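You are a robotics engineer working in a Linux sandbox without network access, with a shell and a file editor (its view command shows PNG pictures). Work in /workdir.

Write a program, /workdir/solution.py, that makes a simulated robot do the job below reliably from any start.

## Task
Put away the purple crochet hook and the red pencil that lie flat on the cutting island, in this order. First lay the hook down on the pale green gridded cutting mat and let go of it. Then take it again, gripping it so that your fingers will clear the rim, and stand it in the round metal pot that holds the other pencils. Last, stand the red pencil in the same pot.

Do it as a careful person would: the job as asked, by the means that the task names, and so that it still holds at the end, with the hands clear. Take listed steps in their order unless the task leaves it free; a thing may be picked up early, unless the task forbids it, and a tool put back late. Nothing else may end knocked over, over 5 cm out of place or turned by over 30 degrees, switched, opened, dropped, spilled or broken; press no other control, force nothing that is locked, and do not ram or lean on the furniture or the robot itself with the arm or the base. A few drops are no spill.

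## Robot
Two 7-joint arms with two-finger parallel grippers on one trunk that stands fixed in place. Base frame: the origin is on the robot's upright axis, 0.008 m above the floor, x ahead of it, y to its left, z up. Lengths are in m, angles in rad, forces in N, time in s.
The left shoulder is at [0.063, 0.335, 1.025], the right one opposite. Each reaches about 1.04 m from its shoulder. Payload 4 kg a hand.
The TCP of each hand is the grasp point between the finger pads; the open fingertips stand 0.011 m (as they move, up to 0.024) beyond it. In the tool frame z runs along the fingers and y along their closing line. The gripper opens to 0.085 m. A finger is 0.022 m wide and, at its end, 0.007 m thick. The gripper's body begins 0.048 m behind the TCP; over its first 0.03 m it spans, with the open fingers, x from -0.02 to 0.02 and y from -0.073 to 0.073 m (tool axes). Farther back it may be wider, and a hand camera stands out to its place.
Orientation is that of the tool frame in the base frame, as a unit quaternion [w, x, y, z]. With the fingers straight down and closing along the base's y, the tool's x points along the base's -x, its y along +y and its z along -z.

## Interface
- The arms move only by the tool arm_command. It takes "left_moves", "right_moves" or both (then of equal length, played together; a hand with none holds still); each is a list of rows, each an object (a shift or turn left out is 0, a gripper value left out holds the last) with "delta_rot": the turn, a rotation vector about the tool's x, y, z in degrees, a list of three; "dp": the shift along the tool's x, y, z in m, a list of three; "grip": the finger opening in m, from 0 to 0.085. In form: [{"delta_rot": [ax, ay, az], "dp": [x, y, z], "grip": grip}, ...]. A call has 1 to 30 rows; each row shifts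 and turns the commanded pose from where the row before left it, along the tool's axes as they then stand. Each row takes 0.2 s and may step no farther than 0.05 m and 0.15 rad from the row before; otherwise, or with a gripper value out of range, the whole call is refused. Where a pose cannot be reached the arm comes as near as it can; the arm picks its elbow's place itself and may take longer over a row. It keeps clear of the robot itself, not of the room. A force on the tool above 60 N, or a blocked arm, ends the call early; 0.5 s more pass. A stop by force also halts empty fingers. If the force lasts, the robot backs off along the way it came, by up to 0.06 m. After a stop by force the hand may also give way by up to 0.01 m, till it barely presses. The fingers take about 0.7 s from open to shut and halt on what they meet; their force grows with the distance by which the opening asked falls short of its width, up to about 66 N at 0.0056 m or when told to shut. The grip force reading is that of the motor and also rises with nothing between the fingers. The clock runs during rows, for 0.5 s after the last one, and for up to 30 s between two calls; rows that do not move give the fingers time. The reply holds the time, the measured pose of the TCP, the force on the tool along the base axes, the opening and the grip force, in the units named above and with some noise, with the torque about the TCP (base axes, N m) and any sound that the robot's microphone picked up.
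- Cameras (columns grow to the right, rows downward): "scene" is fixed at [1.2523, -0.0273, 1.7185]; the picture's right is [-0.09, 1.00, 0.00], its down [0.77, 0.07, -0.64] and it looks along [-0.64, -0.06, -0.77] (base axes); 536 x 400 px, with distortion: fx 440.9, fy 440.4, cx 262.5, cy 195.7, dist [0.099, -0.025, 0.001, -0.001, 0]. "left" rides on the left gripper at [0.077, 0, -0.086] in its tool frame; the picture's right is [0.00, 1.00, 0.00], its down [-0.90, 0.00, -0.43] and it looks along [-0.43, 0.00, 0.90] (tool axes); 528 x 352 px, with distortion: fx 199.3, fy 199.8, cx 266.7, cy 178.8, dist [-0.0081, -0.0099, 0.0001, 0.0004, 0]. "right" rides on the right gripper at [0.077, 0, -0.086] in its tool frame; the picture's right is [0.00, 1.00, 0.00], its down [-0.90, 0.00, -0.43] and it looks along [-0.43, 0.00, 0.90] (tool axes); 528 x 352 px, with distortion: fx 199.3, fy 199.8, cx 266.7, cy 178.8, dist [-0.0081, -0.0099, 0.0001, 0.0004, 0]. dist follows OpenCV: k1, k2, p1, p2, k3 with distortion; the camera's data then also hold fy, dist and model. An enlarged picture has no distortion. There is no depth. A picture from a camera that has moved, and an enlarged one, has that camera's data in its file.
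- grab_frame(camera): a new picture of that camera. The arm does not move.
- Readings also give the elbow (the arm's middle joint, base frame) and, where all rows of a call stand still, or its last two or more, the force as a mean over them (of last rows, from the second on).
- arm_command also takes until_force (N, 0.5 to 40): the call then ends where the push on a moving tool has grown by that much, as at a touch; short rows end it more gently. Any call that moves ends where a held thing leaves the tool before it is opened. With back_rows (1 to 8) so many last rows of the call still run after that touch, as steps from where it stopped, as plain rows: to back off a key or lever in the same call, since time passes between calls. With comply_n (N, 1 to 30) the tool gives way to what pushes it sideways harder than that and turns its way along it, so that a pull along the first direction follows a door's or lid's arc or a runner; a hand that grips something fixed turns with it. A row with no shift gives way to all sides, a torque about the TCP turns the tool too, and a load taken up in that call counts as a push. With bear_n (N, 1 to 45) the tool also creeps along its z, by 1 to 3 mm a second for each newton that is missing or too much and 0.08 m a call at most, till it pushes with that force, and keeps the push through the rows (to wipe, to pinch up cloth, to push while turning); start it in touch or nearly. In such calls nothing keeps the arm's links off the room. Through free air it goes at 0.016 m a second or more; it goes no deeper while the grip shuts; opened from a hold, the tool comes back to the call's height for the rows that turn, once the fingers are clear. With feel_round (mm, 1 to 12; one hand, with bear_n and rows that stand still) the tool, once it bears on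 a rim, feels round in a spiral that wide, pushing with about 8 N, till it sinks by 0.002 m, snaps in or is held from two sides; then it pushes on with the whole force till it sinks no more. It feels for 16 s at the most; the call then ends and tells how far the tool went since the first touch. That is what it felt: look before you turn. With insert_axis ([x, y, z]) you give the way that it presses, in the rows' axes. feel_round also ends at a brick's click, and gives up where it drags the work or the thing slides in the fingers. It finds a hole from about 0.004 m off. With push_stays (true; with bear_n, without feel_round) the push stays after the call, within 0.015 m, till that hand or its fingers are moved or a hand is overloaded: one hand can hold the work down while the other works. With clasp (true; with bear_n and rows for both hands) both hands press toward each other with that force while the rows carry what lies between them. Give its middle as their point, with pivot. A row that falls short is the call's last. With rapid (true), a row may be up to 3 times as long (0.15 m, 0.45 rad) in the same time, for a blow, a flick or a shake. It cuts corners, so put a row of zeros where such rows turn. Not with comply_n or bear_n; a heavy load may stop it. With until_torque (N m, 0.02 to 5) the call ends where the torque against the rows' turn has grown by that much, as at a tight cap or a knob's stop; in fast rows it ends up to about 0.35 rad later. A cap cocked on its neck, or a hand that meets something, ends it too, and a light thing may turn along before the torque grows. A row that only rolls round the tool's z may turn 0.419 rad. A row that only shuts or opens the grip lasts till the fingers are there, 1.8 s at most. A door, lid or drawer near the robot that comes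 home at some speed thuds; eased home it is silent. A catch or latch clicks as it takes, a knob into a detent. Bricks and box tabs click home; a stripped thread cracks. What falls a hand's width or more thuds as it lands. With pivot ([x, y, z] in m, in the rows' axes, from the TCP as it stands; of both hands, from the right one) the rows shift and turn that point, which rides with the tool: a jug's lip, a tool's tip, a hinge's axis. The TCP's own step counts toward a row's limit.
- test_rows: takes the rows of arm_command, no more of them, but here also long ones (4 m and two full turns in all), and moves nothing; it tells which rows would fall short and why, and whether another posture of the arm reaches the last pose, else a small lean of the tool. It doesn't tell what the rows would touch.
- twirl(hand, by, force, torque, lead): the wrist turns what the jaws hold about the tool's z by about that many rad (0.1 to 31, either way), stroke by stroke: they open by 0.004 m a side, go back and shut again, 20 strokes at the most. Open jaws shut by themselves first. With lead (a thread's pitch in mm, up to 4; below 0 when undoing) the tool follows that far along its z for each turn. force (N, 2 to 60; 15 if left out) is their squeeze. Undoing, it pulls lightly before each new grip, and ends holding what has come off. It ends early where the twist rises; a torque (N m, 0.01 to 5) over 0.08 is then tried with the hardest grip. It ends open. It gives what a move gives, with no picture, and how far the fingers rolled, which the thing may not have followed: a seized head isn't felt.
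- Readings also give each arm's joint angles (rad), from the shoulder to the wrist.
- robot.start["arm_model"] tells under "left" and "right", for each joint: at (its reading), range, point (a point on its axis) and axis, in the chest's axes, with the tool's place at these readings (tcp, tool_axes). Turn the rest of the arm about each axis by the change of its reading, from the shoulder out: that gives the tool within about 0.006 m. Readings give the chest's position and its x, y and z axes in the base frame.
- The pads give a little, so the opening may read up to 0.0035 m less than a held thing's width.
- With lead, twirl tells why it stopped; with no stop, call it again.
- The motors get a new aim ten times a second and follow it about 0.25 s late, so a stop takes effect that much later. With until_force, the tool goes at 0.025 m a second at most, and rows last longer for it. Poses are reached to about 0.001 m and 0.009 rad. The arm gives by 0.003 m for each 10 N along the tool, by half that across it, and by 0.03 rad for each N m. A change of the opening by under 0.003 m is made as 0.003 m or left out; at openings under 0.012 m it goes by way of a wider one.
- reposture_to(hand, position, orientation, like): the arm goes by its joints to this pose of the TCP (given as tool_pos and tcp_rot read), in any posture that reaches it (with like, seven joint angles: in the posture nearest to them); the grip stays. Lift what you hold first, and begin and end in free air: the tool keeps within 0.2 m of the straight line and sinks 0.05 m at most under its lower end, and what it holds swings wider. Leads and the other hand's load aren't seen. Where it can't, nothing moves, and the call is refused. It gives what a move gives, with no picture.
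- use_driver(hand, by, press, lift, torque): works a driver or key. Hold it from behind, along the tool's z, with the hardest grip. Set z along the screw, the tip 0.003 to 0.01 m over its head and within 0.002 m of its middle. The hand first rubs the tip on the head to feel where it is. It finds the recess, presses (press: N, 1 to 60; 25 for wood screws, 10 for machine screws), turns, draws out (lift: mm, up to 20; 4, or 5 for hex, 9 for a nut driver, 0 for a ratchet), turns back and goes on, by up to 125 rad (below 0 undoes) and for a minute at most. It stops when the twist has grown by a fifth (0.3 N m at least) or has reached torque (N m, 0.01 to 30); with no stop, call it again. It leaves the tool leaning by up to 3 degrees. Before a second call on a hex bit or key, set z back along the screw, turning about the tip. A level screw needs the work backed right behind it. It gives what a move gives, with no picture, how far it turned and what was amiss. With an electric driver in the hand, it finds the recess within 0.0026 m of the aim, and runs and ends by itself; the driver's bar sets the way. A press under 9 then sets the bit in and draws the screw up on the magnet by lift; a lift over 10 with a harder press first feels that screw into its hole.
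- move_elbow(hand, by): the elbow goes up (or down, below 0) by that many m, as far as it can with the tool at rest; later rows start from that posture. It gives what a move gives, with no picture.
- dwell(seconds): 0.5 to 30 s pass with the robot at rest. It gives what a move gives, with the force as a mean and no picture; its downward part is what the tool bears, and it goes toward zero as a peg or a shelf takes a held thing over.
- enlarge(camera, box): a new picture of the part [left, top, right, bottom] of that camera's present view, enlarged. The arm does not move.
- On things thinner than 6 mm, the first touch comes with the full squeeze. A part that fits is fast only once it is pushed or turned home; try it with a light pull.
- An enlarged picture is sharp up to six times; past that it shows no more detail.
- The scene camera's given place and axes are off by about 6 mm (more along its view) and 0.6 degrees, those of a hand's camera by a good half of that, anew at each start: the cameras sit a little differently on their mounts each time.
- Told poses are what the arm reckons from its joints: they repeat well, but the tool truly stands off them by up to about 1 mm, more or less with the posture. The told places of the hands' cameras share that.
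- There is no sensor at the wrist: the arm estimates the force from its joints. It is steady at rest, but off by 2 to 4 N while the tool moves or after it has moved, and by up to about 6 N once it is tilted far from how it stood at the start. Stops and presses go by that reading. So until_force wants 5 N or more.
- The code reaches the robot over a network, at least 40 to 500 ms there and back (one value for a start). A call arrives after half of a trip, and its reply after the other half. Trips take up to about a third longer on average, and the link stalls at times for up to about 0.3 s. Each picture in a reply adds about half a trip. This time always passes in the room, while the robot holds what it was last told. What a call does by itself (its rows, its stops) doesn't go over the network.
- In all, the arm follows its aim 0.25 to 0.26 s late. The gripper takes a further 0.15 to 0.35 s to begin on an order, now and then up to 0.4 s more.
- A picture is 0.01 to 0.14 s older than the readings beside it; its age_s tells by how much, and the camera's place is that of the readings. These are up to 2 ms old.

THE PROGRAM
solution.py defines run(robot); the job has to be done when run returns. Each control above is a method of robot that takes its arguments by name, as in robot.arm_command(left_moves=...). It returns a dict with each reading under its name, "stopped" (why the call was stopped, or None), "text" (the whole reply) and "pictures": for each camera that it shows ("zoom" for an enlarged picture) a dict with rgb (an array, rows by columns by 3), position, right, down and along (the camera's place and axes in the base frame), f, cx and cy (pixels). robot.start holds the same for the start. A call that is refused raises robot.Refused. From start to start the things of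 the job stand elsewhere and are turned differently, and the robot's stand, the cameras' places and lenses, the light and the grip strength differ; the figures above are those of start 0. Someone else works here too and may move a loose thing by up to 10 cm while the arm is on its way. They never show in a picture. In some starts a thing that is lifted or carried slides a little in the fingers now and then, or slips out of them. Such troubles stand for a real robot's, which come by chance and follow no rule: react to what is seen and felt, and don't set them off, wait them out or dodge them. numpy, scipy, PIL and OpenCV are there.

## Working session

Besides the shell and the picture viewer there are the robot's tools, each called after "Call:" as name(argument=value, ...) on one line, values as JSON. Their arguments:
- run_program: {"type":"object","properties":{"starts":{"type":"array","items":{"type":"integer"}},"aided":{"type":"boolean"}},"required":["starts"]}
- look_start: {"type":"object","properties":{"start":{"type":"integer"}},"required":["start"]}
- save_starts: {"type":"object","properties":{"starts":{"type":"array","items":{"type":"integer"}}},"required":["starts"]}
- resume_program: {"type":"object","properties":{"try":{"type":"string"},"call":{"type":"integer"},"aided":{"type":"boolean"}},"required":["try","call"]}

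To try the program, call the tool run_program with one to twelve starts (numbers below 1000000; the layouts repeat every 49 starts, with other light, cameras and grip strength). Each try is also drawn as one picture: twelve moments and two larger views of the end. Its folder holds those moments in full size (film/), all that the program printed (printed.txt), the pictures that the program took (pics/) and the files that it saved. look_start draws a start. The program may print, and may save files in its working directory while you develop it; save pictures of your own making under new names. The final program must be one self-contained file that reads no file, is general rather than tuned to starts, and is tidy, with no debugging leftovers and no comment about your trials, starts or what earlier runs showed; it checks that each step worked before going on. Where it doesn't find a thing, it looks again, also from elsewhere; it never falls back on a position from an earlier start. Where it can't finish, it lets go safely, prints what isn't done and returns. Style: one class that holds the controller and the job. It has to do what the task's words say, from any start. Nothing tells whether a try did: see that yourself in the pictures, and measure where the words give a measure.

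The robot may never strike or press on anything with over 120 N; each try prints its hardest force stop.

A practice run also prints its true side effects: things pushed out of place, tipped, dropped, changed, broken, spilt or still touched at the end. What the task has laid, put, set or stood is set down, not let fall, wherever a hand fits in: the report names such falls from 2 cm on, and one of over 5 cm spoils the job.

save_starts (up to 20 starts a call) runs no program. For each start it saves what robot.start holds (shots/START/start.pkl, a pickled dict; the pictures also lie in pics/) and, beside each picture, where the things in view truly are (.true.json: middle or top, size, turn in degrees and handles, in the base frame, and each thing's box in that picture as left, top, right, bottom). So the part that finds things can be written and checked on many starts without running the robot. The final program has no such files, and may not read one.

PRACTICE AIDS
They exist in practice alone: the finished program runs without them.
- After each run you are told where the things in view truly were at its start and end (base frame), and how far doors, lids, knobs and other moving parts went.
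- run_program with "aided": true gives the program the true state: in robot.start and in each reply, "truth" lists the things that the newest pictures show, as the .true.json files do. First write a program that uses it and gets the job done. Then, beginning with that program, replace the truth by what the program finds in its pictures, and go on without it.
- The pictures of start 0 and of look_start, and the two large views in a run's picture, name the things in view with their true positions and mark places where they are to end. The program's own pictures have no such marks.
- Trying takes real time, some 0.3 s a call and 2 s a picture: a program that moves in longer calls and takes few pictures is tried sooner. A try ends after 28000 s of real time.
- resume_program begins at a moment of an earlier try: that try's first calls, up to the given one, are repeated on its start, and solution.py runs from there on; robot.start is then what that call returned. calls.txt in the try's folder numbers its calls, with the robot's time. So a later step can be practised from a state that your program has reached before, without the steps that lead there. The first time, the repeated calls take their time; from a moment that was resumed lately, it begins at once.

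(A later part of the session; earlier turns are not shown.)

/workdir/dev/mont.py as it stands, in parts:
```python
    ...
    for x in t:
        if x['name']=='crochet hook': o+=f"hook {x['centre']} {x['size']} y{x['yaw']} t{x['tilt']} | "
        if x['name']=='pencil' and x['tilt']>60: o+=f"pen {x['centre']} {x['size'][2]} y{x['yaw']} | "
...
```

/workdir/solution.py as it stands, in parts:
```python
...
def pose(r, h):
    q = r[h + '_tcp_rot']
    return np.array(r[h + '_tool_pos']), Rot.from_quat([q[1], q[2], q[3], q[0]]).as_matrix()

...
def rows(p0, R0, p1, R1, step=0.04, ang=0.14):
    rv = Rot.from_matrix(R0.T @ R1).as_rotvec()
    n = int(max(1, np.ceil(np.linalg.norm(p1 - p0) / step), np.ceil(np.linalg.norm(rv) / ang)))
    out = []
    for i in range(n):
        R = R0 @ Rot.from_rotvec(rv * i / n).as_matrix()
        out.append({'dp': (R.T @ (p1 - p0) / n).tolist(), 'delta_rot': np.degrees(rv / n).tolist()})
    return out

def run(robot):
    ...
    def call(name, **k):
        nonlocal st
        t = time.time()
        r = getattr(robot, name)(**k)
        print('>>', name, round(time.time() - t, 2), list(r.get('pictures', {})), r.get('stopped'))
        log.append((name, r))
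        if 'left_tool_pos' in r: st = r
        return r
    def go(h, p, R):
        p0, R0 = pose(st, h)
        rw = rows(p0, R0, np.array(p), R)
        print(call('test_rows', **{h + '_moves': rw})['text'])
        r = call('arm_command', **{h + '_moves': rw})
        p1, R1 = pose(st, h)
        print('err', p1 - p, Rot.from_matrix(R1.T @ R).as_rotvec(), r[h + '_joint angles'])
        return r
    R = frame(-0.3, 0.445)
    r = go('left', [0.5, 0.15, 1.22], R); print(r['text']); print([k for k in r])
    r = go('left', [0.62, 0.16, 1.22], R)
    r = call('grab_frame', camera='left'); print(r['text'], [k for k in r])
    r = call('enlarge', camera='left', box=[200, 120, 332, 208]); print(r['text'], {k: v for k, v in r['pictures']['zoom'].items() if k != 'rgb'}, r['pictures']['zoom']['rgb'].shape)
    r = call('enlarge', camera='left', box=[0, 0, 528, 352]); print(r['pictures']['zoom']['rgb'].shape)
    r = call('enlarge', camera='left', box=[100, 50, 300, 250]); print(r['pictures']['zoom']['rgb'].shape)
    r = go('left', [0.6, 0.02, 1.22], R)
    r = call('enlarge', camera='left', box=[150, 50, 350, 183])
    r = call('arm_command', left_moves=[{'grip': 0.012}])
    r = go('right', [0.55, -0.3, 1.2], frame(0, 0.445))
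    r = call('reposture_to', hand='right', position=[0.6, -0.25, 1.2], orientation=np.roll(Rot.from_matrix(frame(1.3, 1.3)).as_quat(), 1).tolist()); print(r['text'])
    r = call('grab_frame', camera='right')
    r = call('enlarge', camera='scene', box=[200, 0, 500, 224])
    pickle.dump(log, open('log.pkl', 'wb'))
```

View /workdir/view/a.jpg

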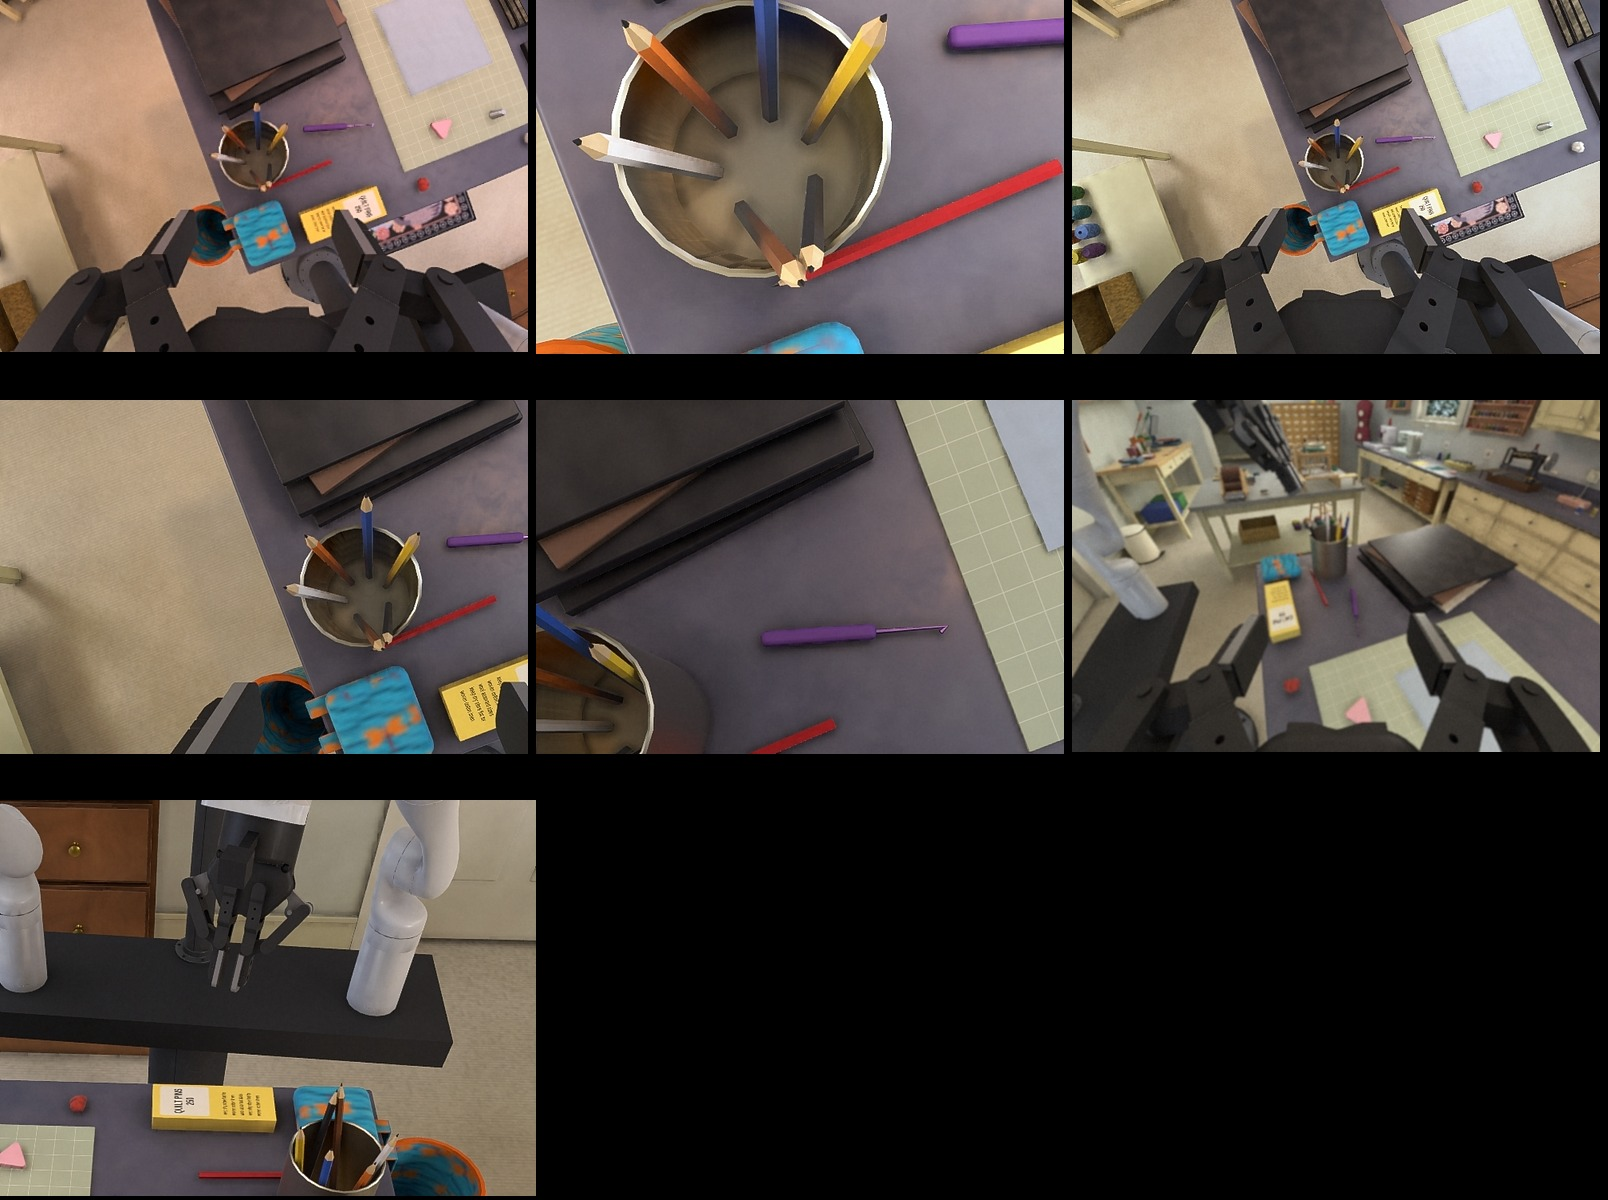

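```bash
cd /workdir; python3 - <<'E'
import pickle, numpy as np, json, collections
names=collections.defaultdict(list)
for s in range(30):
    T={}
    for c in ('scene','left','right'):
        for x in json.load(open(f'shots/{s}/pics/000_{c}.true.json'))['things']:
            T[(x['name'],str(x.get('centre',x.get('top'))))]=x
    for x in T.values():
        if 'size' not in x: print(s,x); continue
        if 'centre' in x: names[x['name']].append((tuple(x['size']),x['tilt'] if x['name']!='pencil' else 0))
for n,v in names.items(): print(n,collections.Counter(v).most_common(6))
E
cat > dev/base.py <<'E'
import numpy as np, pickle, time
from scipy.spatial.transform import Rotation as Rot
UP=np.array([0,0,1.])
def pose(r, h):
    q = r[h + '_tcp_rot']
    return np.array(r[h + '_tool_pos']), Rot.from_quat([q[1], q[2], q[3], q[0]]).as_matrix()
def frame(az, pitch):
    u = np.array([np.cos(az), np.sin(az), 0]); up = np.array([0, 0, 1.])
    z = np.sin(pitch) * u - np.cos(pitch) * up
    x = np.cos(pitch) * u + np.sin(pitch) * up
    return np.c_[x, np.cross(z, x), z]
def rows(p0, R0, p1, R1, step=0.04, ang=0.14):
    rv = Rot.from_matrix(R0.T @ R1).as_rotvec()
    n = int(max(1, np.ceil(np.linalg.norm(p1 - p0) / step), np.ceil(np.linalg.norm(rv) / ang)))
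    out = []
    for i in range(n):
        R = R0 @ Rot.from_rotvec(rv * i / n).as_matrix()
        out.append({'dp': (R.T @ (p1 - p0) / n).tolist(), 'delta_rot': np.degrees(rv / n).tolist()})
    return out
class B:
    def __init__(s,robot):
        s.robot=robot; s.st=robot.start; s.log=[('start',s.st)]
    def call(s,name, **k):
        r = getattr(s.robot, name)(**k)
        s.log.append((name, r))
        if 'left_tool_pos' in r: s.st = r
        return r
    def show(s,h,tag=''):
        r=s.st
        print(tag,r['clock'],r['stopped'],r[h+'_tool_pos'],'F',r[h+'_contact_force'],'w',r[h+'_grip_width'],r[h+'_grip_force'],r[h+'_joint angles'])
    def go(s,h,p,R,step=0.04,grip=None,**k):
        p0, R0 = pose(s.st, h)
        rw = rows(p0, R0, np.array(p), R,step)
        if grip is not None: rw[0]['grip']=grip
        for i in range(0,len(rw),30): r = s.call('arm_command', **{h + '_moves': rw[i:i+30]},**k)
        p1, R1 = pose(s.st, h)
        s.show(h,'go err %s %s'%(np.round((p1-p)*1000,1),np.round(Rot.from_matrix(R1.T @ R).as_rotvec(),3)))
        return r
    def rep(s,h,p,R):
        s.call('reposture_to', hand=h, position=list(map(float,p)), orientation=np.roll(Rot.from_matrix(R).as_quat(), 1).tolist()); s.show(h,'rep')
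    def save(s): pickle.dump(s.log, open('log.pkl', 'wb'))
E
cat dev/base.py > solution.py; cat >> solution.py <<'E'
def run(robot):
    b=B(robot)
    try: job(b)
    finally: b.save()
def job(b):
    T={}
    for t in b.st['truth']:
        if t['name']=='crochet hook' or (t['name']=='pencil' and t['tilt']>60): T[t['name']]=t
    zt=0.922
    # side views of the right gripper
    b.go('right',[0.55,-0.15,1.15],frame(0,0),grip=0.012)
    Rl=frame(-np.pi/2,np.pi/2+0.445)
    b.rep('left',[0.55,0.12,1.22],Rl)
    b.call('enlarge',camera='left',box=[130,50,400,230])
    b.go('right',[0.55,-0.15,1.15],frame(np.pi/2,0))
    b.call('enlarge',camera='left',box=[130,50,400,230])
    b.rep('left',[0.6,0.3,1.25],frame(-np.pi/2,1.0))
    for name,az,L,h,th in (('pencil',np.radians(96),0.16,0.004,60),('crochet hook',np.radians(77+180),0.146,0.0055,60)):
        if name!='pencil': az=np.radians(77)
        c=np.array(T[name]['centre']); u=np.array([np.cos(az),np.sin(az),0]); th=np.radians(th)
        g=c-u*(L/2-0.015); g[2]=zt
        R=frame(az,th)
        p=g-R@np.array([-0.011,0,0.024])
        b.go('right',p+0.15*UP,R,grip=0.03)
        b.go('right',p+0.03*UP,R)
        b.call('grab_frame',camera='right')
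        b.go('right',p+0.01*UP,R)
        b.call('dwell',seconds=0.5); b.show('right','rest')
        b.go('right',p-0.01*UP,R,step=0.002,until_force=6)
        b.call('dwell',seconds=0.5); b.show('right','rest')
        for i in range(3):
            b.call('arm_command',right_moves=[{'dp':(R.T@UP*0.0007).tolist()}]); b.show('right','up')
        print('nominal',p)
        b.call('arm_command',right_moves=[{'grip':0}]); b.show('right','shut')
        b.call('grab_frame',camera='right')
        p0,_=pose(b.st,'right')
        b.go('right',p0+0.03*UP,R,step=0.01)
        r=b.call('grab_frame',camera='right'); print([t for t in r['truth'] if t['name']==name and t['tilt']>60 or t['name']==name=='crochet hook'])
        b.go('right',p0+0.2*UP-0.1*u,frame(az,th))
        b.go('right',p0+0.25*UP-0.05*u,frame(az,th-np.pi/2))
        r=b.call('enlarge',camera='right',box=[130,60,400,240]); print([t for t in r['truth'] if t['name']==name and t['centre'][2]>1.03])
        r=b.call('enlarge',camera='scene',box=[130,0,400,200])
        b.go('right',p0+0.2*UP-0.1*u,frame(az,th))
        b.go('right',p0+0.03*UP,R)
        b.go('right',p0+0.001*UP,R,step=0.01)
        b.call('arm_command',right_moves=[{'grip':0.025}]); b.show('right','open')
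        b.go('right',p0+0.15*UP,R)
        b.call('grab_frame',camera='right')
E
cat > dev/pics.py <<'E'
import pickle,cv2,numpy as np,sys,glob
d=sys.argv[1]; F=sorted(f for f in glob.glob(d+'/pics/*.png') if '/000_' not in f)
a=int(sys.argv[2]) if len(sys.argv)>2 else 0; b=int(sys.argv[3]) if len(sys.argv)>3 else a+12
print(len(F))
ims=[]
for i,f in list(enumerate(F))[a:b]:
    im=cv2.imread(f); o=np.zeros((356,530,3),np.uint8); o[:min(354,im.shape[0]),:528]=im[:354,:528]; cv2.putText(o,f'{i} '+f.split('/')[-1][:-4],(5,18),0,0.55,(0,255,255),1); ims.append(o)
while len(ims)%3: ims.append(ims[0]*0)
cv2.imwrite('view/a.jpg',np.vstack([np.hstack(ims[i:i+3]) for i in range(0,len(ims),3)]),[1,92])
E
```

```text
9 {'name': 'near island drawer', 'centre': [0.672, -0.115, 0.78], 'handles': [[0.477, 0.083, 0.8], [0.513, -0.343, 0.8]], 'moves': 'slides', 'axis': [-1.0, -0.09, 0.0], 'now': 0.0, 'shut_open': [0.0, 0.312], 'box': [103, 142, 463, 194]}
18 {'name': 'near island drawer', 'centre': [0.639, -0.187, 0.776], 'handles': [[0.475, 0.037, 0.796], [0.448, -0.389, 0.796]], 'moves': 'slides', 'axis': [-1.0, 0.06, 0.0], 'now': 0.0, 'shut_open': [0.0, 0.312], 'box': [73, 131, 434, 176]}
crochet hook [(((0.012, 0.146, 0.011), 0), 30)]
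pencil [(((0.009, 0.008, 0.176), 0), 60), (((0.009, 0.008, 0.168), 0), 60), (((0.009, 0.008, 0.16), 0), 54), (((0.009, 0.008, 0.184), 0), 27)]
thread tangle [(((0.028, 0.024, 0.015), 0), 30)]
marking chalk [(((0.041, 0.038, 0.008), 0), 15)]
pin box [(((0.06, 0.16, 0.025), 0), 16), (((0.06, 0.16, 0.025), 180), 5), (((0.06, 0.16, 0.025), 90), 5)]
thimble [(((0.02, 0.02, 0.022), 0), 12)]
thread catcher [(((0.147, 0.263, 0.322), 0), 28)]
pencil pot [(((0.104, 0.104, 0.12), 0), 28)]
pattern portfolio [(((0.33, 0.27, 0.008), 0), 15), (((0.31, 0.27, 0.008), 0), 15), (((0.37, 0.27, 0.014), 0), 15), (((0.36, 0.27, 0.012), 0), 15), (((0.3, 0.27, 0.006), 0), 5)]
cutting mat [(((0.4, 0.33, 0.003), 0), 2)]
```

Call:
run_program(starts=[0], aided=true)

```text
start 0: the program crashed; ended at 6 s after 2 calls; force stops 0; side effects: none; picture: runs/004_start0/film.png
truly, at the start (base frame, m): crochet hook middle [0.707, -0.022, 0.927], turned 167.0 degrees; cutting mat top [0.787, -0.277, 0.925], turned -176.0 degrees; pencil pot top [0.69, 0.158, 0.926], turned -176.0 degrees; pencil middle [0.637, 0.094, 0.926], turned -174.0 degrees; thread tangle middle [0.544, -0.152, 0.929], turned -114.0 degrees; marking chalk middle [0.645, -0.228, 0.929], turned -156.0 degrees; pin box middle [0.538, 0.028, 0.934], turned -176.0 degrees; thread tangle middle [0.565, -0.411, 0.929], turned -112.0 degrees; thimble middle [0.636, -0.347, 0.936], turned -176.0 degrees; pencil middle [0.654, 0.165, 1.012], turned -177.0 degrees; pencil middle [0.656, 0.144, 1.009], turned -177.0 degrees; thread catcher middle [0.561, 0.269, 0.793], turned -176.0 degrees; pencil middle [0.701, 0.12, 1.014], turned -176.0 degrees; pencil middle [0.696, 0.196, 1.01], turned -176.0 degrees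; pencil pot middle [0.69, 0.158, 0.982], turned -176.0 degrees; pencil middle [0.726, 0.141, 1.018], turned -176.0 degrees
truly, at the end (base frame, m): crochet hook middle [0.707, -0.022, 0.927], turned 167.0 degrees; cutting mat top [0.787, -0.277, 0.925], turned -176.0 degrees; pencil pot top [0.69, 0.158, 0.926], turned -176.0 degrees; pencil middle [0.637, 0.094, 0.926], turned -174.0 degrees; thread tangle middle [0.544, -0.152, 0.929], turned -114.0 degrees; marking chalk middle [0.645, -0.228, 0.929], turned -156.0 degrees; pin box middle [0.538, 0.028, 0.934], turned -176.0 degrees; thimble middle [0.636, -0.347, 0.936], turned -176.0 degrees; pencil middle [0.701, 0.12, 1.014], turned -176.0 degrees; thread tangle middle [0.565, -0.411, 0.929], turned -112.0 degrees; pencil middle [0.656, 0.144, 1.009], turned -177.0 degrees; cutting mat middle [0.787, -0.277, 0.923], turned -176.0 degrees; pencil middle [0.654, 0.165, 1.012], turned -177.0 degrees; pencil middle [0.726, 0.141, 1.018], turned -176.0 degrees; fabric square middle [0.832, -0.274, 0.925], its own corners [[0.922, -0.165, 0.925], [0.723, -0.185, 0.925], [0.742, -0.384, 0.925], [0.941, -0.364, 0.925]], 100% lying open; pencil pot middle [0.69, 0.158, 0.982], turned -176.0 degrees
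go err [0.3 0.4 0.1] [0.002 0.004 0.002] 5.3 None [0.5503, -0.1496, 1.1501] F [0.2, -0.4, -0.6] w 0.0115 0.1 [0.229, 0.564, -0.295, 0.775, 0.162, 1.824, -0.44]
Traceback (most recent call last):
  File "solution.py", line 44, in run
    try: job(b)
         ~~~^^^
  File "solution.py", line 54, in job
    b.rep('left',[0.55,0.12,1.22],Rl)
    ~~~~~^^^^^^^^^^^^^^^^^^^^^^^^^^^^
  File "solution.py", line 40, in rep
    s.call('reposture_to', hand=h, position=list(map(float,p)), orientation=np.roll(Rot.from_matrix(R).as_quat(), 1).tolist()); s.show(h,'rep')
    ~~~~~~^^^^^^^^^^^^^^^^^^^^^^^^^^^^^^^^^^^^^^^^^^^^^^^^^^^^^^^^^^^^^^^^^^^^^^^^^^^^^^^^^^^^^^^^^^^^^^^^^^^^^^^^^^^^^^^^^^^^
  File "solution.py", line 24, in call
    r = getattr(s.robot, name)(**k)
Refused: it found no way there; nothing moved
```

```bash
cd /workdir; python3 - <<'E'
s=open('solution.py').read()
a=s.index("    b.go('right',[0.55,-0.15,1.15],frame(0,0),grip"); b=s.index("    for name,az")
s=s[:a]+'''    b.go('left',[0.4,0.35,1.25],frame(np.pi*0.9,0))
    b.go('right',[0.72,-0.1,1.1],frame(0,0.87),grip=0.012)
    b.go('right',[0.68,-0.1,1.15],frame(np.pi/2,0)@Rot.from_rotvec([0.6,0,0]).as_matrix())
    b.call('enlarge',camera='scene',box=[100,0,400,224])
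    b.go('right',[0.68,-0.1,1.15],frame(0,0.6))
    b.call('enlarge',camera='scene',box=[100,0,400,224])
'''+s[b:]
open('solution.py','w').write(s)
E
```

```text
(no output)
```

Call:
run_program(starts=[0], aided=true)

```text
start 0: the program ran to its end; ended at 82 s after 54 calls; force stops 0; side effects: none; picture: runs/005_start0/film.png
truly, at the start (base frame, m): crochet hook middle [0.707, -0.022, 0.927], turned 167.0 degrees; cutting mat top [0.787, -0.277, 0.925], turned -176.0 degrees; pencil pot top [0.69, 0.158, 0.926], turned -176.0 degrees; pencil middle [0.637, 0.094, 0.926], turned -174.0 degrees; thread tangle middle [0.544, -0.152, 0.929], turned -114.0 degrees; marking chalk middle [0.645, -0.228, 0.929], turned -156.0 degrees; pin box middle [0.538, 0.028, 0.934], turned -176.0 degrees; thread tangle middle [0.565, -0.411, 0.929], turned -112.0 degrees; thimble middle [0.636, -0.347, 0.936], turned -176.0 degrees; pencil middle [0.654, 0.165, 1.012], turned -177.0 degrees; pencil middle [0.656, 0.144, 1.009], turned -177.0 degrees; thread catcher middle [0.561, 0.269, 0.793], turned -176.0 degrees; pencil middle [0.701, 0.12, 1.014], turned -176.0 degrees; pencil middle [0.696, 0.196, 1.01], turned -176.0 degrees; pencil pot middle [0.69, 0.158, 0.982], turned -176.0 degrees; pencil middle [0.726, 0.141, 1.018], turned -176.0 degrees
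truly, at the end (base frame, m): crochet hook middle [0.714, -0.024, 0.927], turned 170.0 degrees; cutting mat top [0.787, -0.277, 0.925], turned -176.0 degrees; pencil middle [0.637, 0.093, 0.926], turned -174.0 degrees; marking chalk middle [0.645, -0.228, 0.929], turned -156.0 degrees; thread tangle middle [0.544, -0.152, 0.929], turned -114.0 degrees; pencil middle [0.701, 0.12, 1.014], turned -176.0 degrees; pencil middle [0.726, 0.141, 1.018], turned -176.0 degrees; pin box middle [0.538, 0.028, 0.934], turned -176.0 degrees; pencil middle [0.656, 0.144, 1.009], turned -177.0 degrees; cutting mat middle [0.787, -0.277, 0.923], turned -176.0 degrees; pencil middle [0.654, 0.165, 1.012], turned -177.0 degrees; pencil pot middle [0.69, 0.158, 0.982], turned -176.0 degrees; fabric square middle [0.832, -0.274, 0.925], its own corners [[0.922, -0.165, 0.925], [0.723, -0.185, 0.925], [0.742, -0.384, 0.925], [0.941, -0.364, 0.925]], 100% lying open; pencil middle [0.722, 0.177, 1.006], turned -177.0 degrees; pencil middle [0.696, 0.196, 1.01], turned -176.0 degrees; thimble middle [0.636, -0.347, 0.936], turned -176.0 degrees
truly, parts that move: near island drawer slides from 0 (shut) to 312 (open) mm: 0 at the start, 0 to 0 on the way, 0 at the end
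0.001  0.002] 58.1 stopped in row 9 (right hand): the force on the tool changed by as much as was asked; the commanded pose now lies on the row's line, as far along as the tool got [0.6908, -0.0932, 0.943] F [-0.4, -0.3, -0.2] w 0.0301 0.1 [-0.468, 1.082, -0.897, 1.335, -0.396, 0.723, 1.658]
rest 59.4 None [0.6908, -0.0932, 0.943] F [-0.3, -0.3, -0.9] w 0.0301 0.0 [-0.466, 1.08, -0.897, 1.335, -0.396, 0.723, 1.658]
up 61.2 None [0.6908, -0.0931, 0.943] F [-0.3, -0.1, -0.9] w 0.0301 0.2 [-0.466, 1.08, -0.897, 1.335, -0.396, 0.723, 1.658]
up 62.2 None [0.6912, -0.0943, 0.9442] F [-0.7, 0.8, -0.9] w 0.0301 0.1 [-0.468, 1.079, -0.897, 1.333, -0.396, 0.726, 1.656]
up 63.1 None [0.6909, -0.0941, 0.9453] F [-0.8, 0.8, -1.4] w 0.0301 0.1 [-0.468, 1.079, -0.897, 1.333, -0.396, 0.728, 1.656]
nominal [ 0.69051455 -0.09340633  0.94352628]
shut 64.8 None [0.691, -0.0941, 0.9454] F [-0.7, 0.6, -1.3] w 0.0059 64.2 [-0.468, 1.077, -0.897, 1.333, -0.396, 0.728, 1.656]
go err [-0.5 -0.1  0. ] [-0.002  0.002  0.001] 66.9 stopped in row 4 (right hand): the held thing left the tool; the commanded pose is now the measured one [0.6905, -0.0942, 0.9754] F [-0.5, 1.4, -1.4] w 0.0 52.9 [-0.468, 1.028, -0.899, 1.314, -0.4, 0.768, 1.611]
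[{'name': 'crochet hook', 'centre': [0.709, -0.023, 0.927], 'size': [0.012, 0.146, 0.011], 'yaw': 167.0, 'tilt': 0, 'foot_top_z': [0.922, 0.933]}]
go err [-0.2 -0.3  0.9] [-0.002  0.003  0.   ] 69.3 None [0.6683, -0.1918, 1.1463] F [0.5, 1.6, -1.5] w 0.0 52.5 [-0.623, 0.81, -0.93, 1.094, -0.412, 1.192, 1.426]
go err [ -6.1 -27.2 -27.9] [-0.002 -0.868 -0.003] 71.5 None [0.6737, -0.17, 1.1675] F [-0.1, 1.1, -0.5] w 0.0 52.3 [0.086, 0.929, -0.506, 0.051, 0.127, 2.023, 1.044]
[]
go err [ 0.2  0.2 -0.6] [ 0.004 -0.005  0.001] 74.8 None [0.6687, -0.1913, 1.1448] F [-0.9, 1.1, -0.5] w 0.0 52.3 [-0.625, 0.808, -0.929, 1.105, -0.419, 1.182, 1.433]
go err [-1.1 -0.5 -0.4] [-0.006  0.004  0.003] 76.6 None [0.6899, -0.0946, 0.975] F [-1.0, 1.7, -0.9] w 0.0 52.5 [-0.466, 1.028, -0.899, 1.312, -0.396, 0.773, 1.609]
go err [-0.1  0.9  2.5] [ 0.001 -0.005 -0.003] 78.0 None [0.6909, -0.0932, 0.9489] F [-0.6, 1.1, 3.0] w 0.0 55.9 [-0.471, 1.075, -0.906, 1.337, -0.394, 0.723, 1.649]
open 79.4 None [0.6909, -0.0942, 0.9466] F [-0.7, 1.4, -0.7] w 0.0248 0.1 [-0.469, 1.073, -0.901, 1.339, -0.391, 0.721, 1.648]
go err [-0.5  0.4  0.2] [ 0.004  0.007 -0.001] 81.0 None [0.6905, -0.0937, 1.0956] F [-0.2, 1.8, -1.4] w 0.0248 0.4 [-0.44, 0.86, -0.895, 1.159, -0.4, 0.965, 1.41]
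```

```bash
cd /workdir; head -30 runs/005_start0/printed.txt | cut -c1-260; python3 dev/pics.py runs/005_start0 0 15
```

```text
go err [ 0.2 -0.8  0. ] [-0.002  0.     0.003] 4.3 None [0.4002, 0.3492, 1.25] F [1.2, -0.6, 0.1] w 0.0851 0.1 [-0.929, 0.398, -1.539, 1.045, 0.445, 2.039, 3.058]
go err [ 0.3 -0.9  0.2] [ 0.001  0.001 -0.002] 9.8 None [0.7203, -0.1009, 1.1002] F [-0.3, -0.4, 0.7] w 0.0121 0.0 [0.904, 0.501, 0.653, 1.466, 0.084, 0.454, -0.503]
go err [ 17.5   0.3 -25.1] [ 0.551 -0.546 -0.604] 12.8 None [0.6975, -0.0997, 1.1249] F [0.2, 1.7, 0.7] w 0.0121 0.1 [0.216, 0.99, -0.047, 0.044, -0.255, 1.92, 0.487]
go err [0.3 0.1 0.2] [-0.003 -0.001  0.003] 15.9 None [0.6803, -0.0999, 1.1502] F [-0.6, 0.1, 0.0] w 0.0121 0.1 [0.635, 0.461, 0.291, 1.108, 0.11, 1.035, -0.433]
go err [0.2 0.5 0.3] [-0.    -0.001 -0.005] 19.9 None [0.6456, 0.0147, 1.0938] F [0.1, 1.2, -0.2] w 0.0301 0.1 [-0.194, 0.981, -0.92, 0.918, -0.311, 1.204, 1.422]
go err [ 0.4 -0.6 -0.3] [ 0.004 -0.005  0.004] 21.5 None [0.6458, 0.0136, 0.9732] F [0.0, 1.6, -1.0] w 0.0301 0.2 [-0.237, 1.121, -0.916, 1.098, -0.293, 1.004, 1.609]
go err [-0.4 -0.4  0.2] [-0.004  0.006 -0.001] 23.1 None [0.645, 0.0138, 0.9537] F [-0.9, 1.2, -1.2] w 0.0301 0.0 [-0.232, 1.145, -0.906, 1.101, -0.284, 0.995, 1.621]
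rest 24.4 None [0.645, 0.014, 0.9537] F [-1.0, 1.3, -1.1] w 0.0301 0.0 [-0.23, 1.143, -0.906, 1.101, -0.284, 0.995, 1.62]
go err [-0.3 -0.4  9.5] [-0.003  0.     0.003] 27.2 stopped in row 10 (right hand): the force on the tool changed by as much as was asked; the commanded pose now lies on the row's line, as far along as the tool got [0.6451, 0.0138, 0.943] F [-0.1, 1.4, 0.0] w 
rest 28.5 None [0.6451, 0.0138, 0.943] F [-0.4, 1.4, -0.8] w 0.0301 0.0 [-0.236, 1.162, -0.908, 1.11, -0.283, 0.979, 1.641]
up 29.5 None [0.6451, 0.0138, 0.943] F [-0.4, 1.5, -1.0] w 0.0301 0.1 [-0.236, 1.162, -0.908, 1.11, -0.283, 0.979, 1.641]
up 30.5 None [0.6451, 0.0138, 0.944] F [-0.5, 1.6, -1.0] w 0.0301 0.0 [-0.236, 1.161, -0.908, 1.11, -0.283, 0.979, 1.639]
up 31.5 None [0.6451, 0.0137, 0.9454] F [-1.2, 1.3, -1.2] w 0.0301 0.0 [-0.236, 1.159, -0.908, 1.11, -0.283, 0.981, 1.637]
nominal [0.64539203 0.0141552  0.94352628]
shut 33.1 None [0.6452, 0.0137, 0.9454] F [-1.3, 1.2, -1.3] w 0.0088 65.7 [-0.236, 1.159, -0.908, 1.11, -0.283, 0.981, 1.637]
go err [-0.1 -0.2  0.2] [ 0.005  0.002 -0.004] 35.2 None [0.6451, 0.0135, 0.9756] F [-1.6, 3.1, -1.5] w 0.0088 66.0 [-0.236, 1.11, -0.913, 1.1, -0.291, 1.005, 1.593]
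[{'name': 'pencil', 'centre': [0.638, 0.094, 0.956], 'size': [0.009, 0.008, 0.16], 'yaw': -175.0, 'tilt': 90, 'foot_top_z': [0.952, 0.96]}]
go err [ 0.5 -0.7  0.3] [0.001 0.003 0.   ] 37.5 None [0.6562, -0.0865, 1.1457] F [-0.6, 1.8, -1.9] w 0.0088 66.2 [-0.307, 0.962, -0.93, 0.749, -0.307, 1.47, 1.412]
go err [  3.2 -34.  -35.1] [ 6.000e-03 -1.084e+00  1.000e-03] 39.4 None [0.6536, -0.07, 1.1603] F [-0.6, 0.6, -0.9] w 0.0088 65.6 [0.138, 0.986, -0.653, 0.066, 0.016, 1.97, 1.211]
[{'name': 'pencil', 'centre': [0.648, -0.008, 1.105], 'size': [0.009, 0.008, 0.16], 'yaw': -174.0, 'tilt': 118, 'foot_top_z': [1.065, 1.146]}]
go err [-0.4  0.4  0.9] [-0.001 -0.003 -0.001] 42.2 None [0.6553, -0.0854, 1.1463] F [-0.4, 2.2, -0.2] w 0.0088 65.7 [-0.307, 0.962, -0.927, 0.75, -0.318, 1.47, 1.414]
go err [ 0.  -0.9 -1.8] [ 0.     0.003 -0.003] 44.1 None [0.6452, 0.0128, 0.9736] F [-0.4, 0.3, -0.9] w 0.0088 65.1 [-0.23, 1.114, -0.902, 1.091, -0.298, 1.019, 1.6]
go err [-0.6 -1.   0.2] [-0.004  0.003 -0.002] 45.5 None [0.6446, 0.0127, 0.9466] F [-0.7, 1.6, -1.2] w 0.0088 66.2 [-0.234, 1.15, -0.899, 1.112, -0.291, 0.984, 1.635]
open 46.9 None [0.6447, 0.0126, 0.9469] F [-0.7, 1.6, -1.4] w 0.0248 0.0 [-0.232, 1.15, -0.897, 1.11, -0.291, 0.986, 1.635]
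go err [-0.3 -0.5  0.3] [0.001 0.    0.002] 48.5 None [0.6449, 0.0132, 1.0957] F [-0.6, 1.4, -1.8] w 0.0248 0.1 [-0.195, 0.976, -0.913, 0.918, -0.318, 1.21, 1.429]
go err [-0.4  0.9 -0.7] [-0.001 -0.006  0.   ] 51.2 None [0.6901, -0.0925, 1.0928] F [-1.0, 0.9, -0.8] w 0.0301 0.0 [-0.442, 0.866, -0.89, 1.171, -0.422, 0.956, 1.435]
go err [ 0.7 -0.3 -0.3] [-0.001 -0.002  0.002] 52.8 None [0.6912, -0.0937, 0.9732] F [-1.0, 2.0, -1.4] w 0.0301 0.0 [-0.466, 1.031, -0.897, 1.316, -0.407, 0.763, 1.62]
go err [-0.6  0.4  0.5] [ 0.005  0.    -0.003] 54.2 None [0.6899, -0.093, 0.954] F [-0.3, 1.5, -1.3] w 0.0301 0.1 [-0.469, 1.059, -0.901, 1.34, -0.403, 0.724, 1.646]
rest 55.5 None [0.6897, -0.0934, 0.9543] F [-0.9, 2.3, -1.3] w 0.0301 0.1 [-0.471, 1.058, -0.899, 1.344, -0.405, 0.721, 1.644]
go err [0.3 0.2 9.5] [-0.001  0.001  0.002] 58.1 stopped in row 9 (right hand): the force on the tool changed by as much as was asked; the commanded pose now lies on the row's line, as far along as the tool got [0.6908, -0.0932, 0.943] F [-0.4, -0.3, -0.2] w 0
14
```

View /workdir/view/a.jpg

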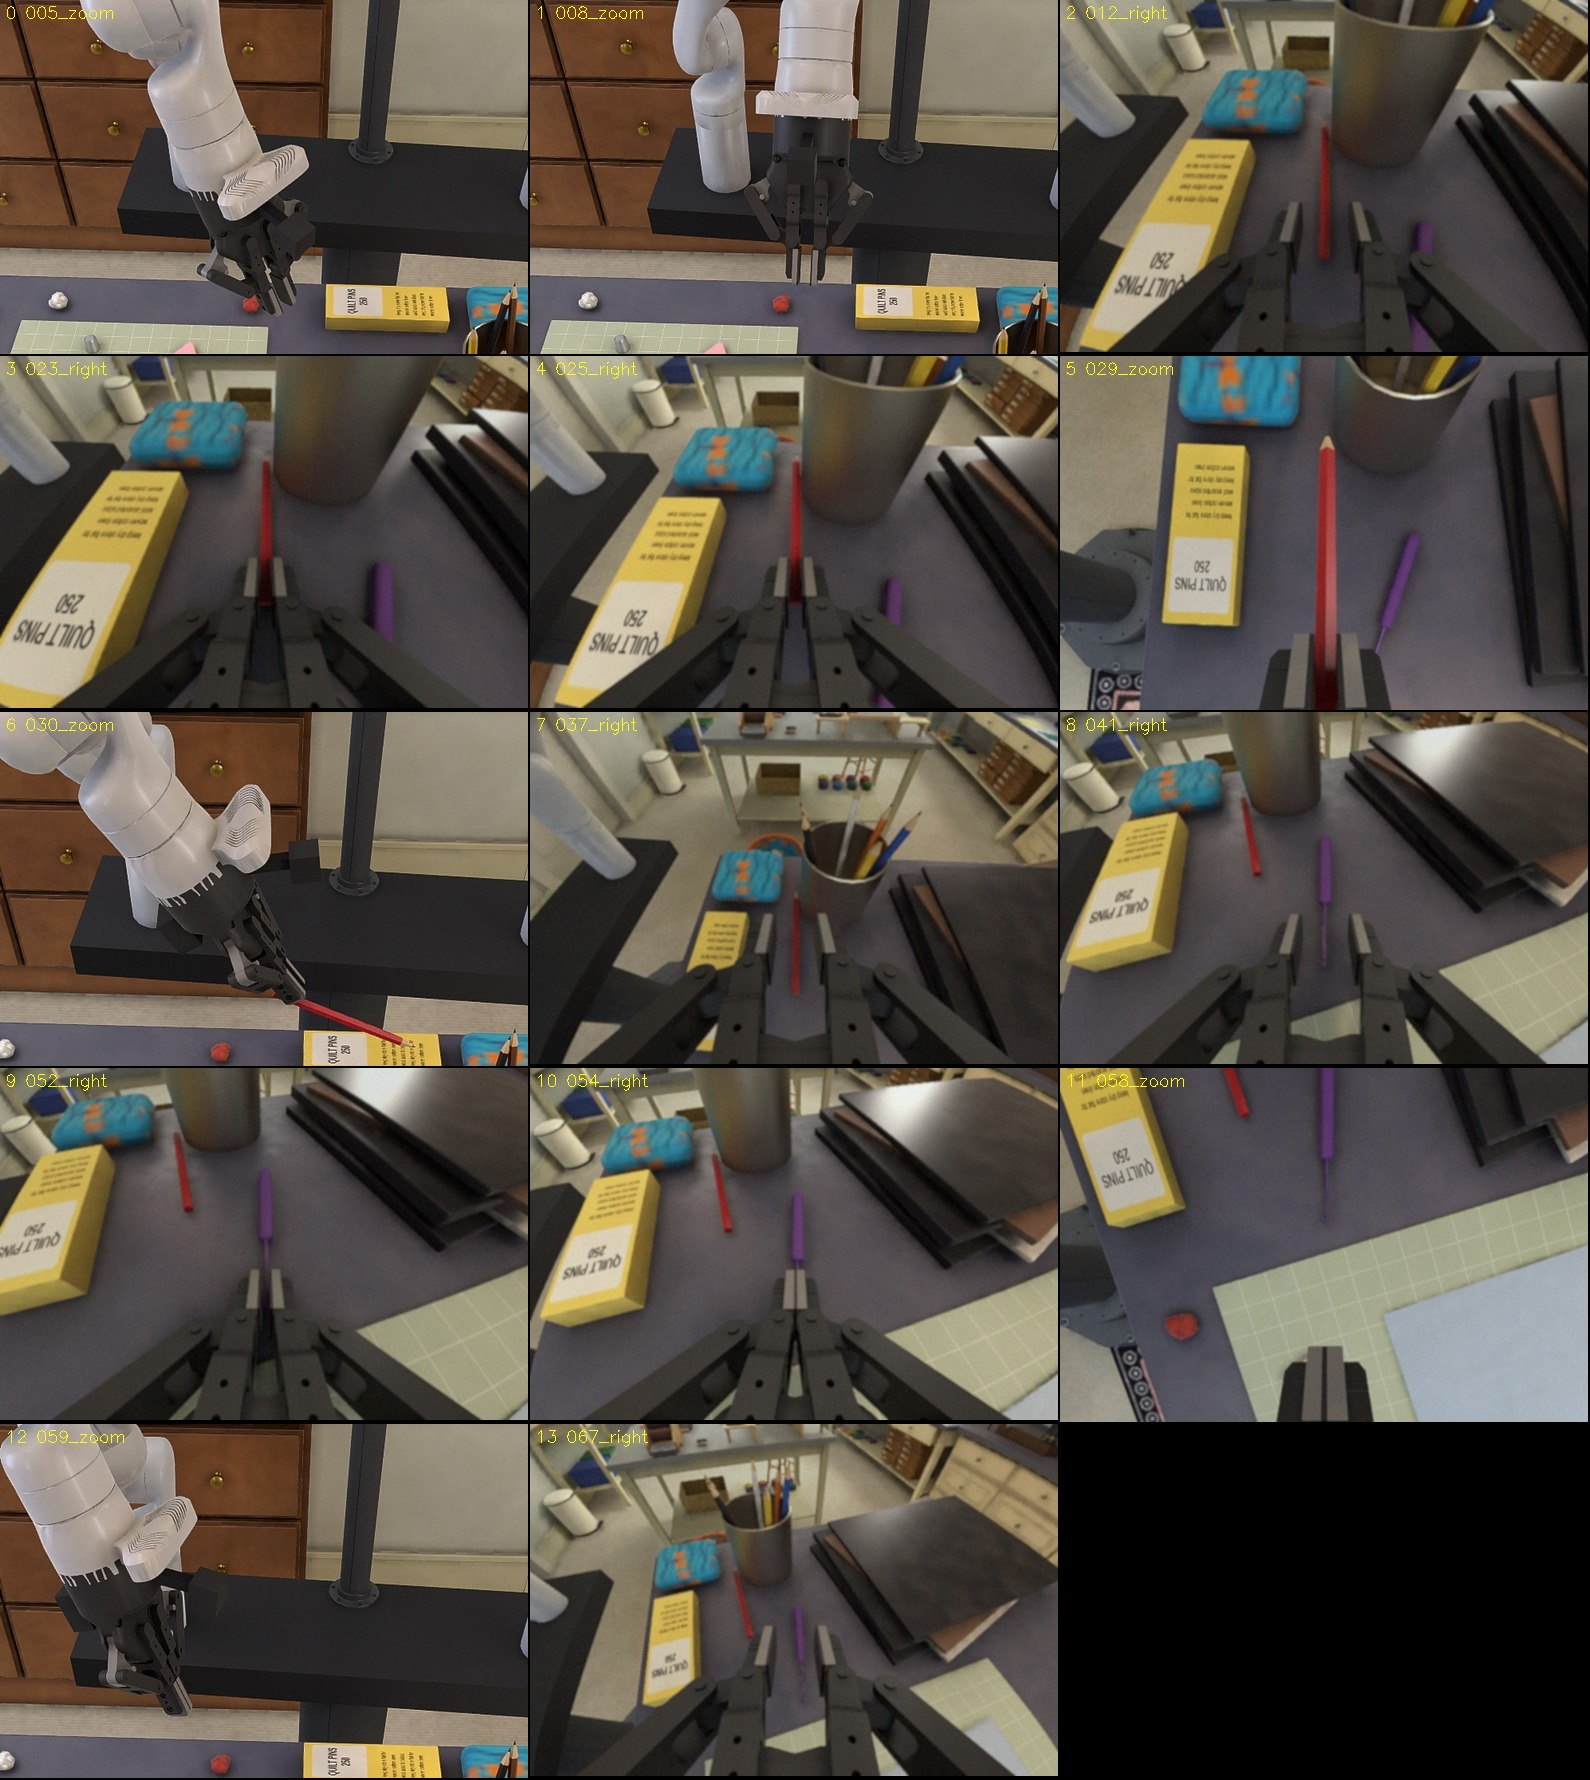

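```bash
cd /workdir; cat dev/base.py > solution.py; cat >> solution.py <<'E'
CAM=np.array([0.077,0,-0.086])
SH={'left':np.array([0.06,0.33,1.025]),'right':np.array([0.06,-0.33,1.025])}
def run(robot):
    b=B(robot)
    try: job(b)
    finally: b.save()
def hp(R):
    y=R[:,1]; az=np.arctan2(y[0],-y[1]); u=np.array([np.cos(az),np.sin(az),0])
    return az,np.arctan2(R[:,2]@u,-R[2,2])
def path(b,h,c,az,pitch,n):
    p0,R0=pose(b.st,h); a0,t0=hp(R0); rad=np.arctan2(*(p0-SH[h])[1::-1])
    a0=rad+(a0-rad+np.pi)%(2*np.pi)-np.pi
    p1=np.array(c)-frame(az,pitch)@CAM
    out=[];p,R=p0,R0
    for t in np.arange(1,n+1)/n:
        pn=p0+(p1-p0)*t; Rn=frame(a0+(az-a0)*t,t0+(pitch-t0)*t)
        out.append({'dp':(R.T@(pn-p)).tolist(),'delta_rot':np.degrees(Rot.from_matrix(R.T@Rn).as_rotvec()).tolist()}); p,R=pn,Rn
    return out
def job(b):
    T=[t for t in b.st['truth'] if t['name']=='pencil pot']
    L=[(0.43,0.24),(0.55,0.28),(0.67,0.24),(0.63,0.10),(0.47,0.09)]
    R=[(0.47,-0.09),(0.63,-0.10),(0.67,-0.24),(0.55,-0.28),(0.43,-0.24)]
    for i,(l,r) in enumerate(zip(L,R)):
        n=28 if i==0 else 5
        pit=lambda c:0.445+1.0*(c[0]-0.45)
        b.call('arm_command',left_moves=path(b,'left',(*l,1.34),0,pit(l),n),right_moves=path(b,'right',(*r,1.34),0,pit(r),n))
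        for h in ('left','right'):
            r=b.call('enlarge',camera=h,box=[64,0,464,267]); r['tag']=('survey',h); r['state']=b.st
            T+=[t for t in r['truth'] if t['name']=='pencil pot']
    c=np.array(T[0].get('centre',T[0].get('top')))
    h='left' if c[1]>0 else 'right'; o='right' if c[1]>0 else 'left'
    b.call('arm_command',**{o+'_moves':path(b,o,(0.38,0.42*np.sign(SH[o][1]),1.36),0,0.2,12)})
    az=np.arctan2(*(c-SH[h])[1::-1]); u=np.array([np.cos(az),np.sin(az),0]); v=np.cross(UP,u)
    for i,(a,w) in enumerate([(-0.1,0.0),(-0.05,0.06),(0.0,0.0),(-0.05,-0.06)]):
        q=c+a*u+w*v; q[2]=1.34
        b.call('arm_command',**{h+'_moves':path(b,h,q,az,0.6,10 if i==0 else 3)})
        p,Rm=pose(b.st,h); cam=p+Rm@CAM; d=np.array([c[0],c[1],1.07])-cam
        x=d@Rm[:,1]; y=d@(Rm@[-0.9,0,-0.43]); z=d@(Rm@[-0.43,0,0.9])
        U,V,S=266.7+199.3*x/z,178.8+199.3*y/z,199.3*0.085/z
        r=b.call('enlarge',camera=h,box=[int(U-S),int(max(0,V-S)),int(U+S),int(V+S)]); r['tag']=('pot',h); r['state']=b.st
    r=b.call('enlarge',camera=h,box=[165,180,369,270]); r['tag']=('fingers',h); r['state']=b.st
E
```

```text
(no output)
```

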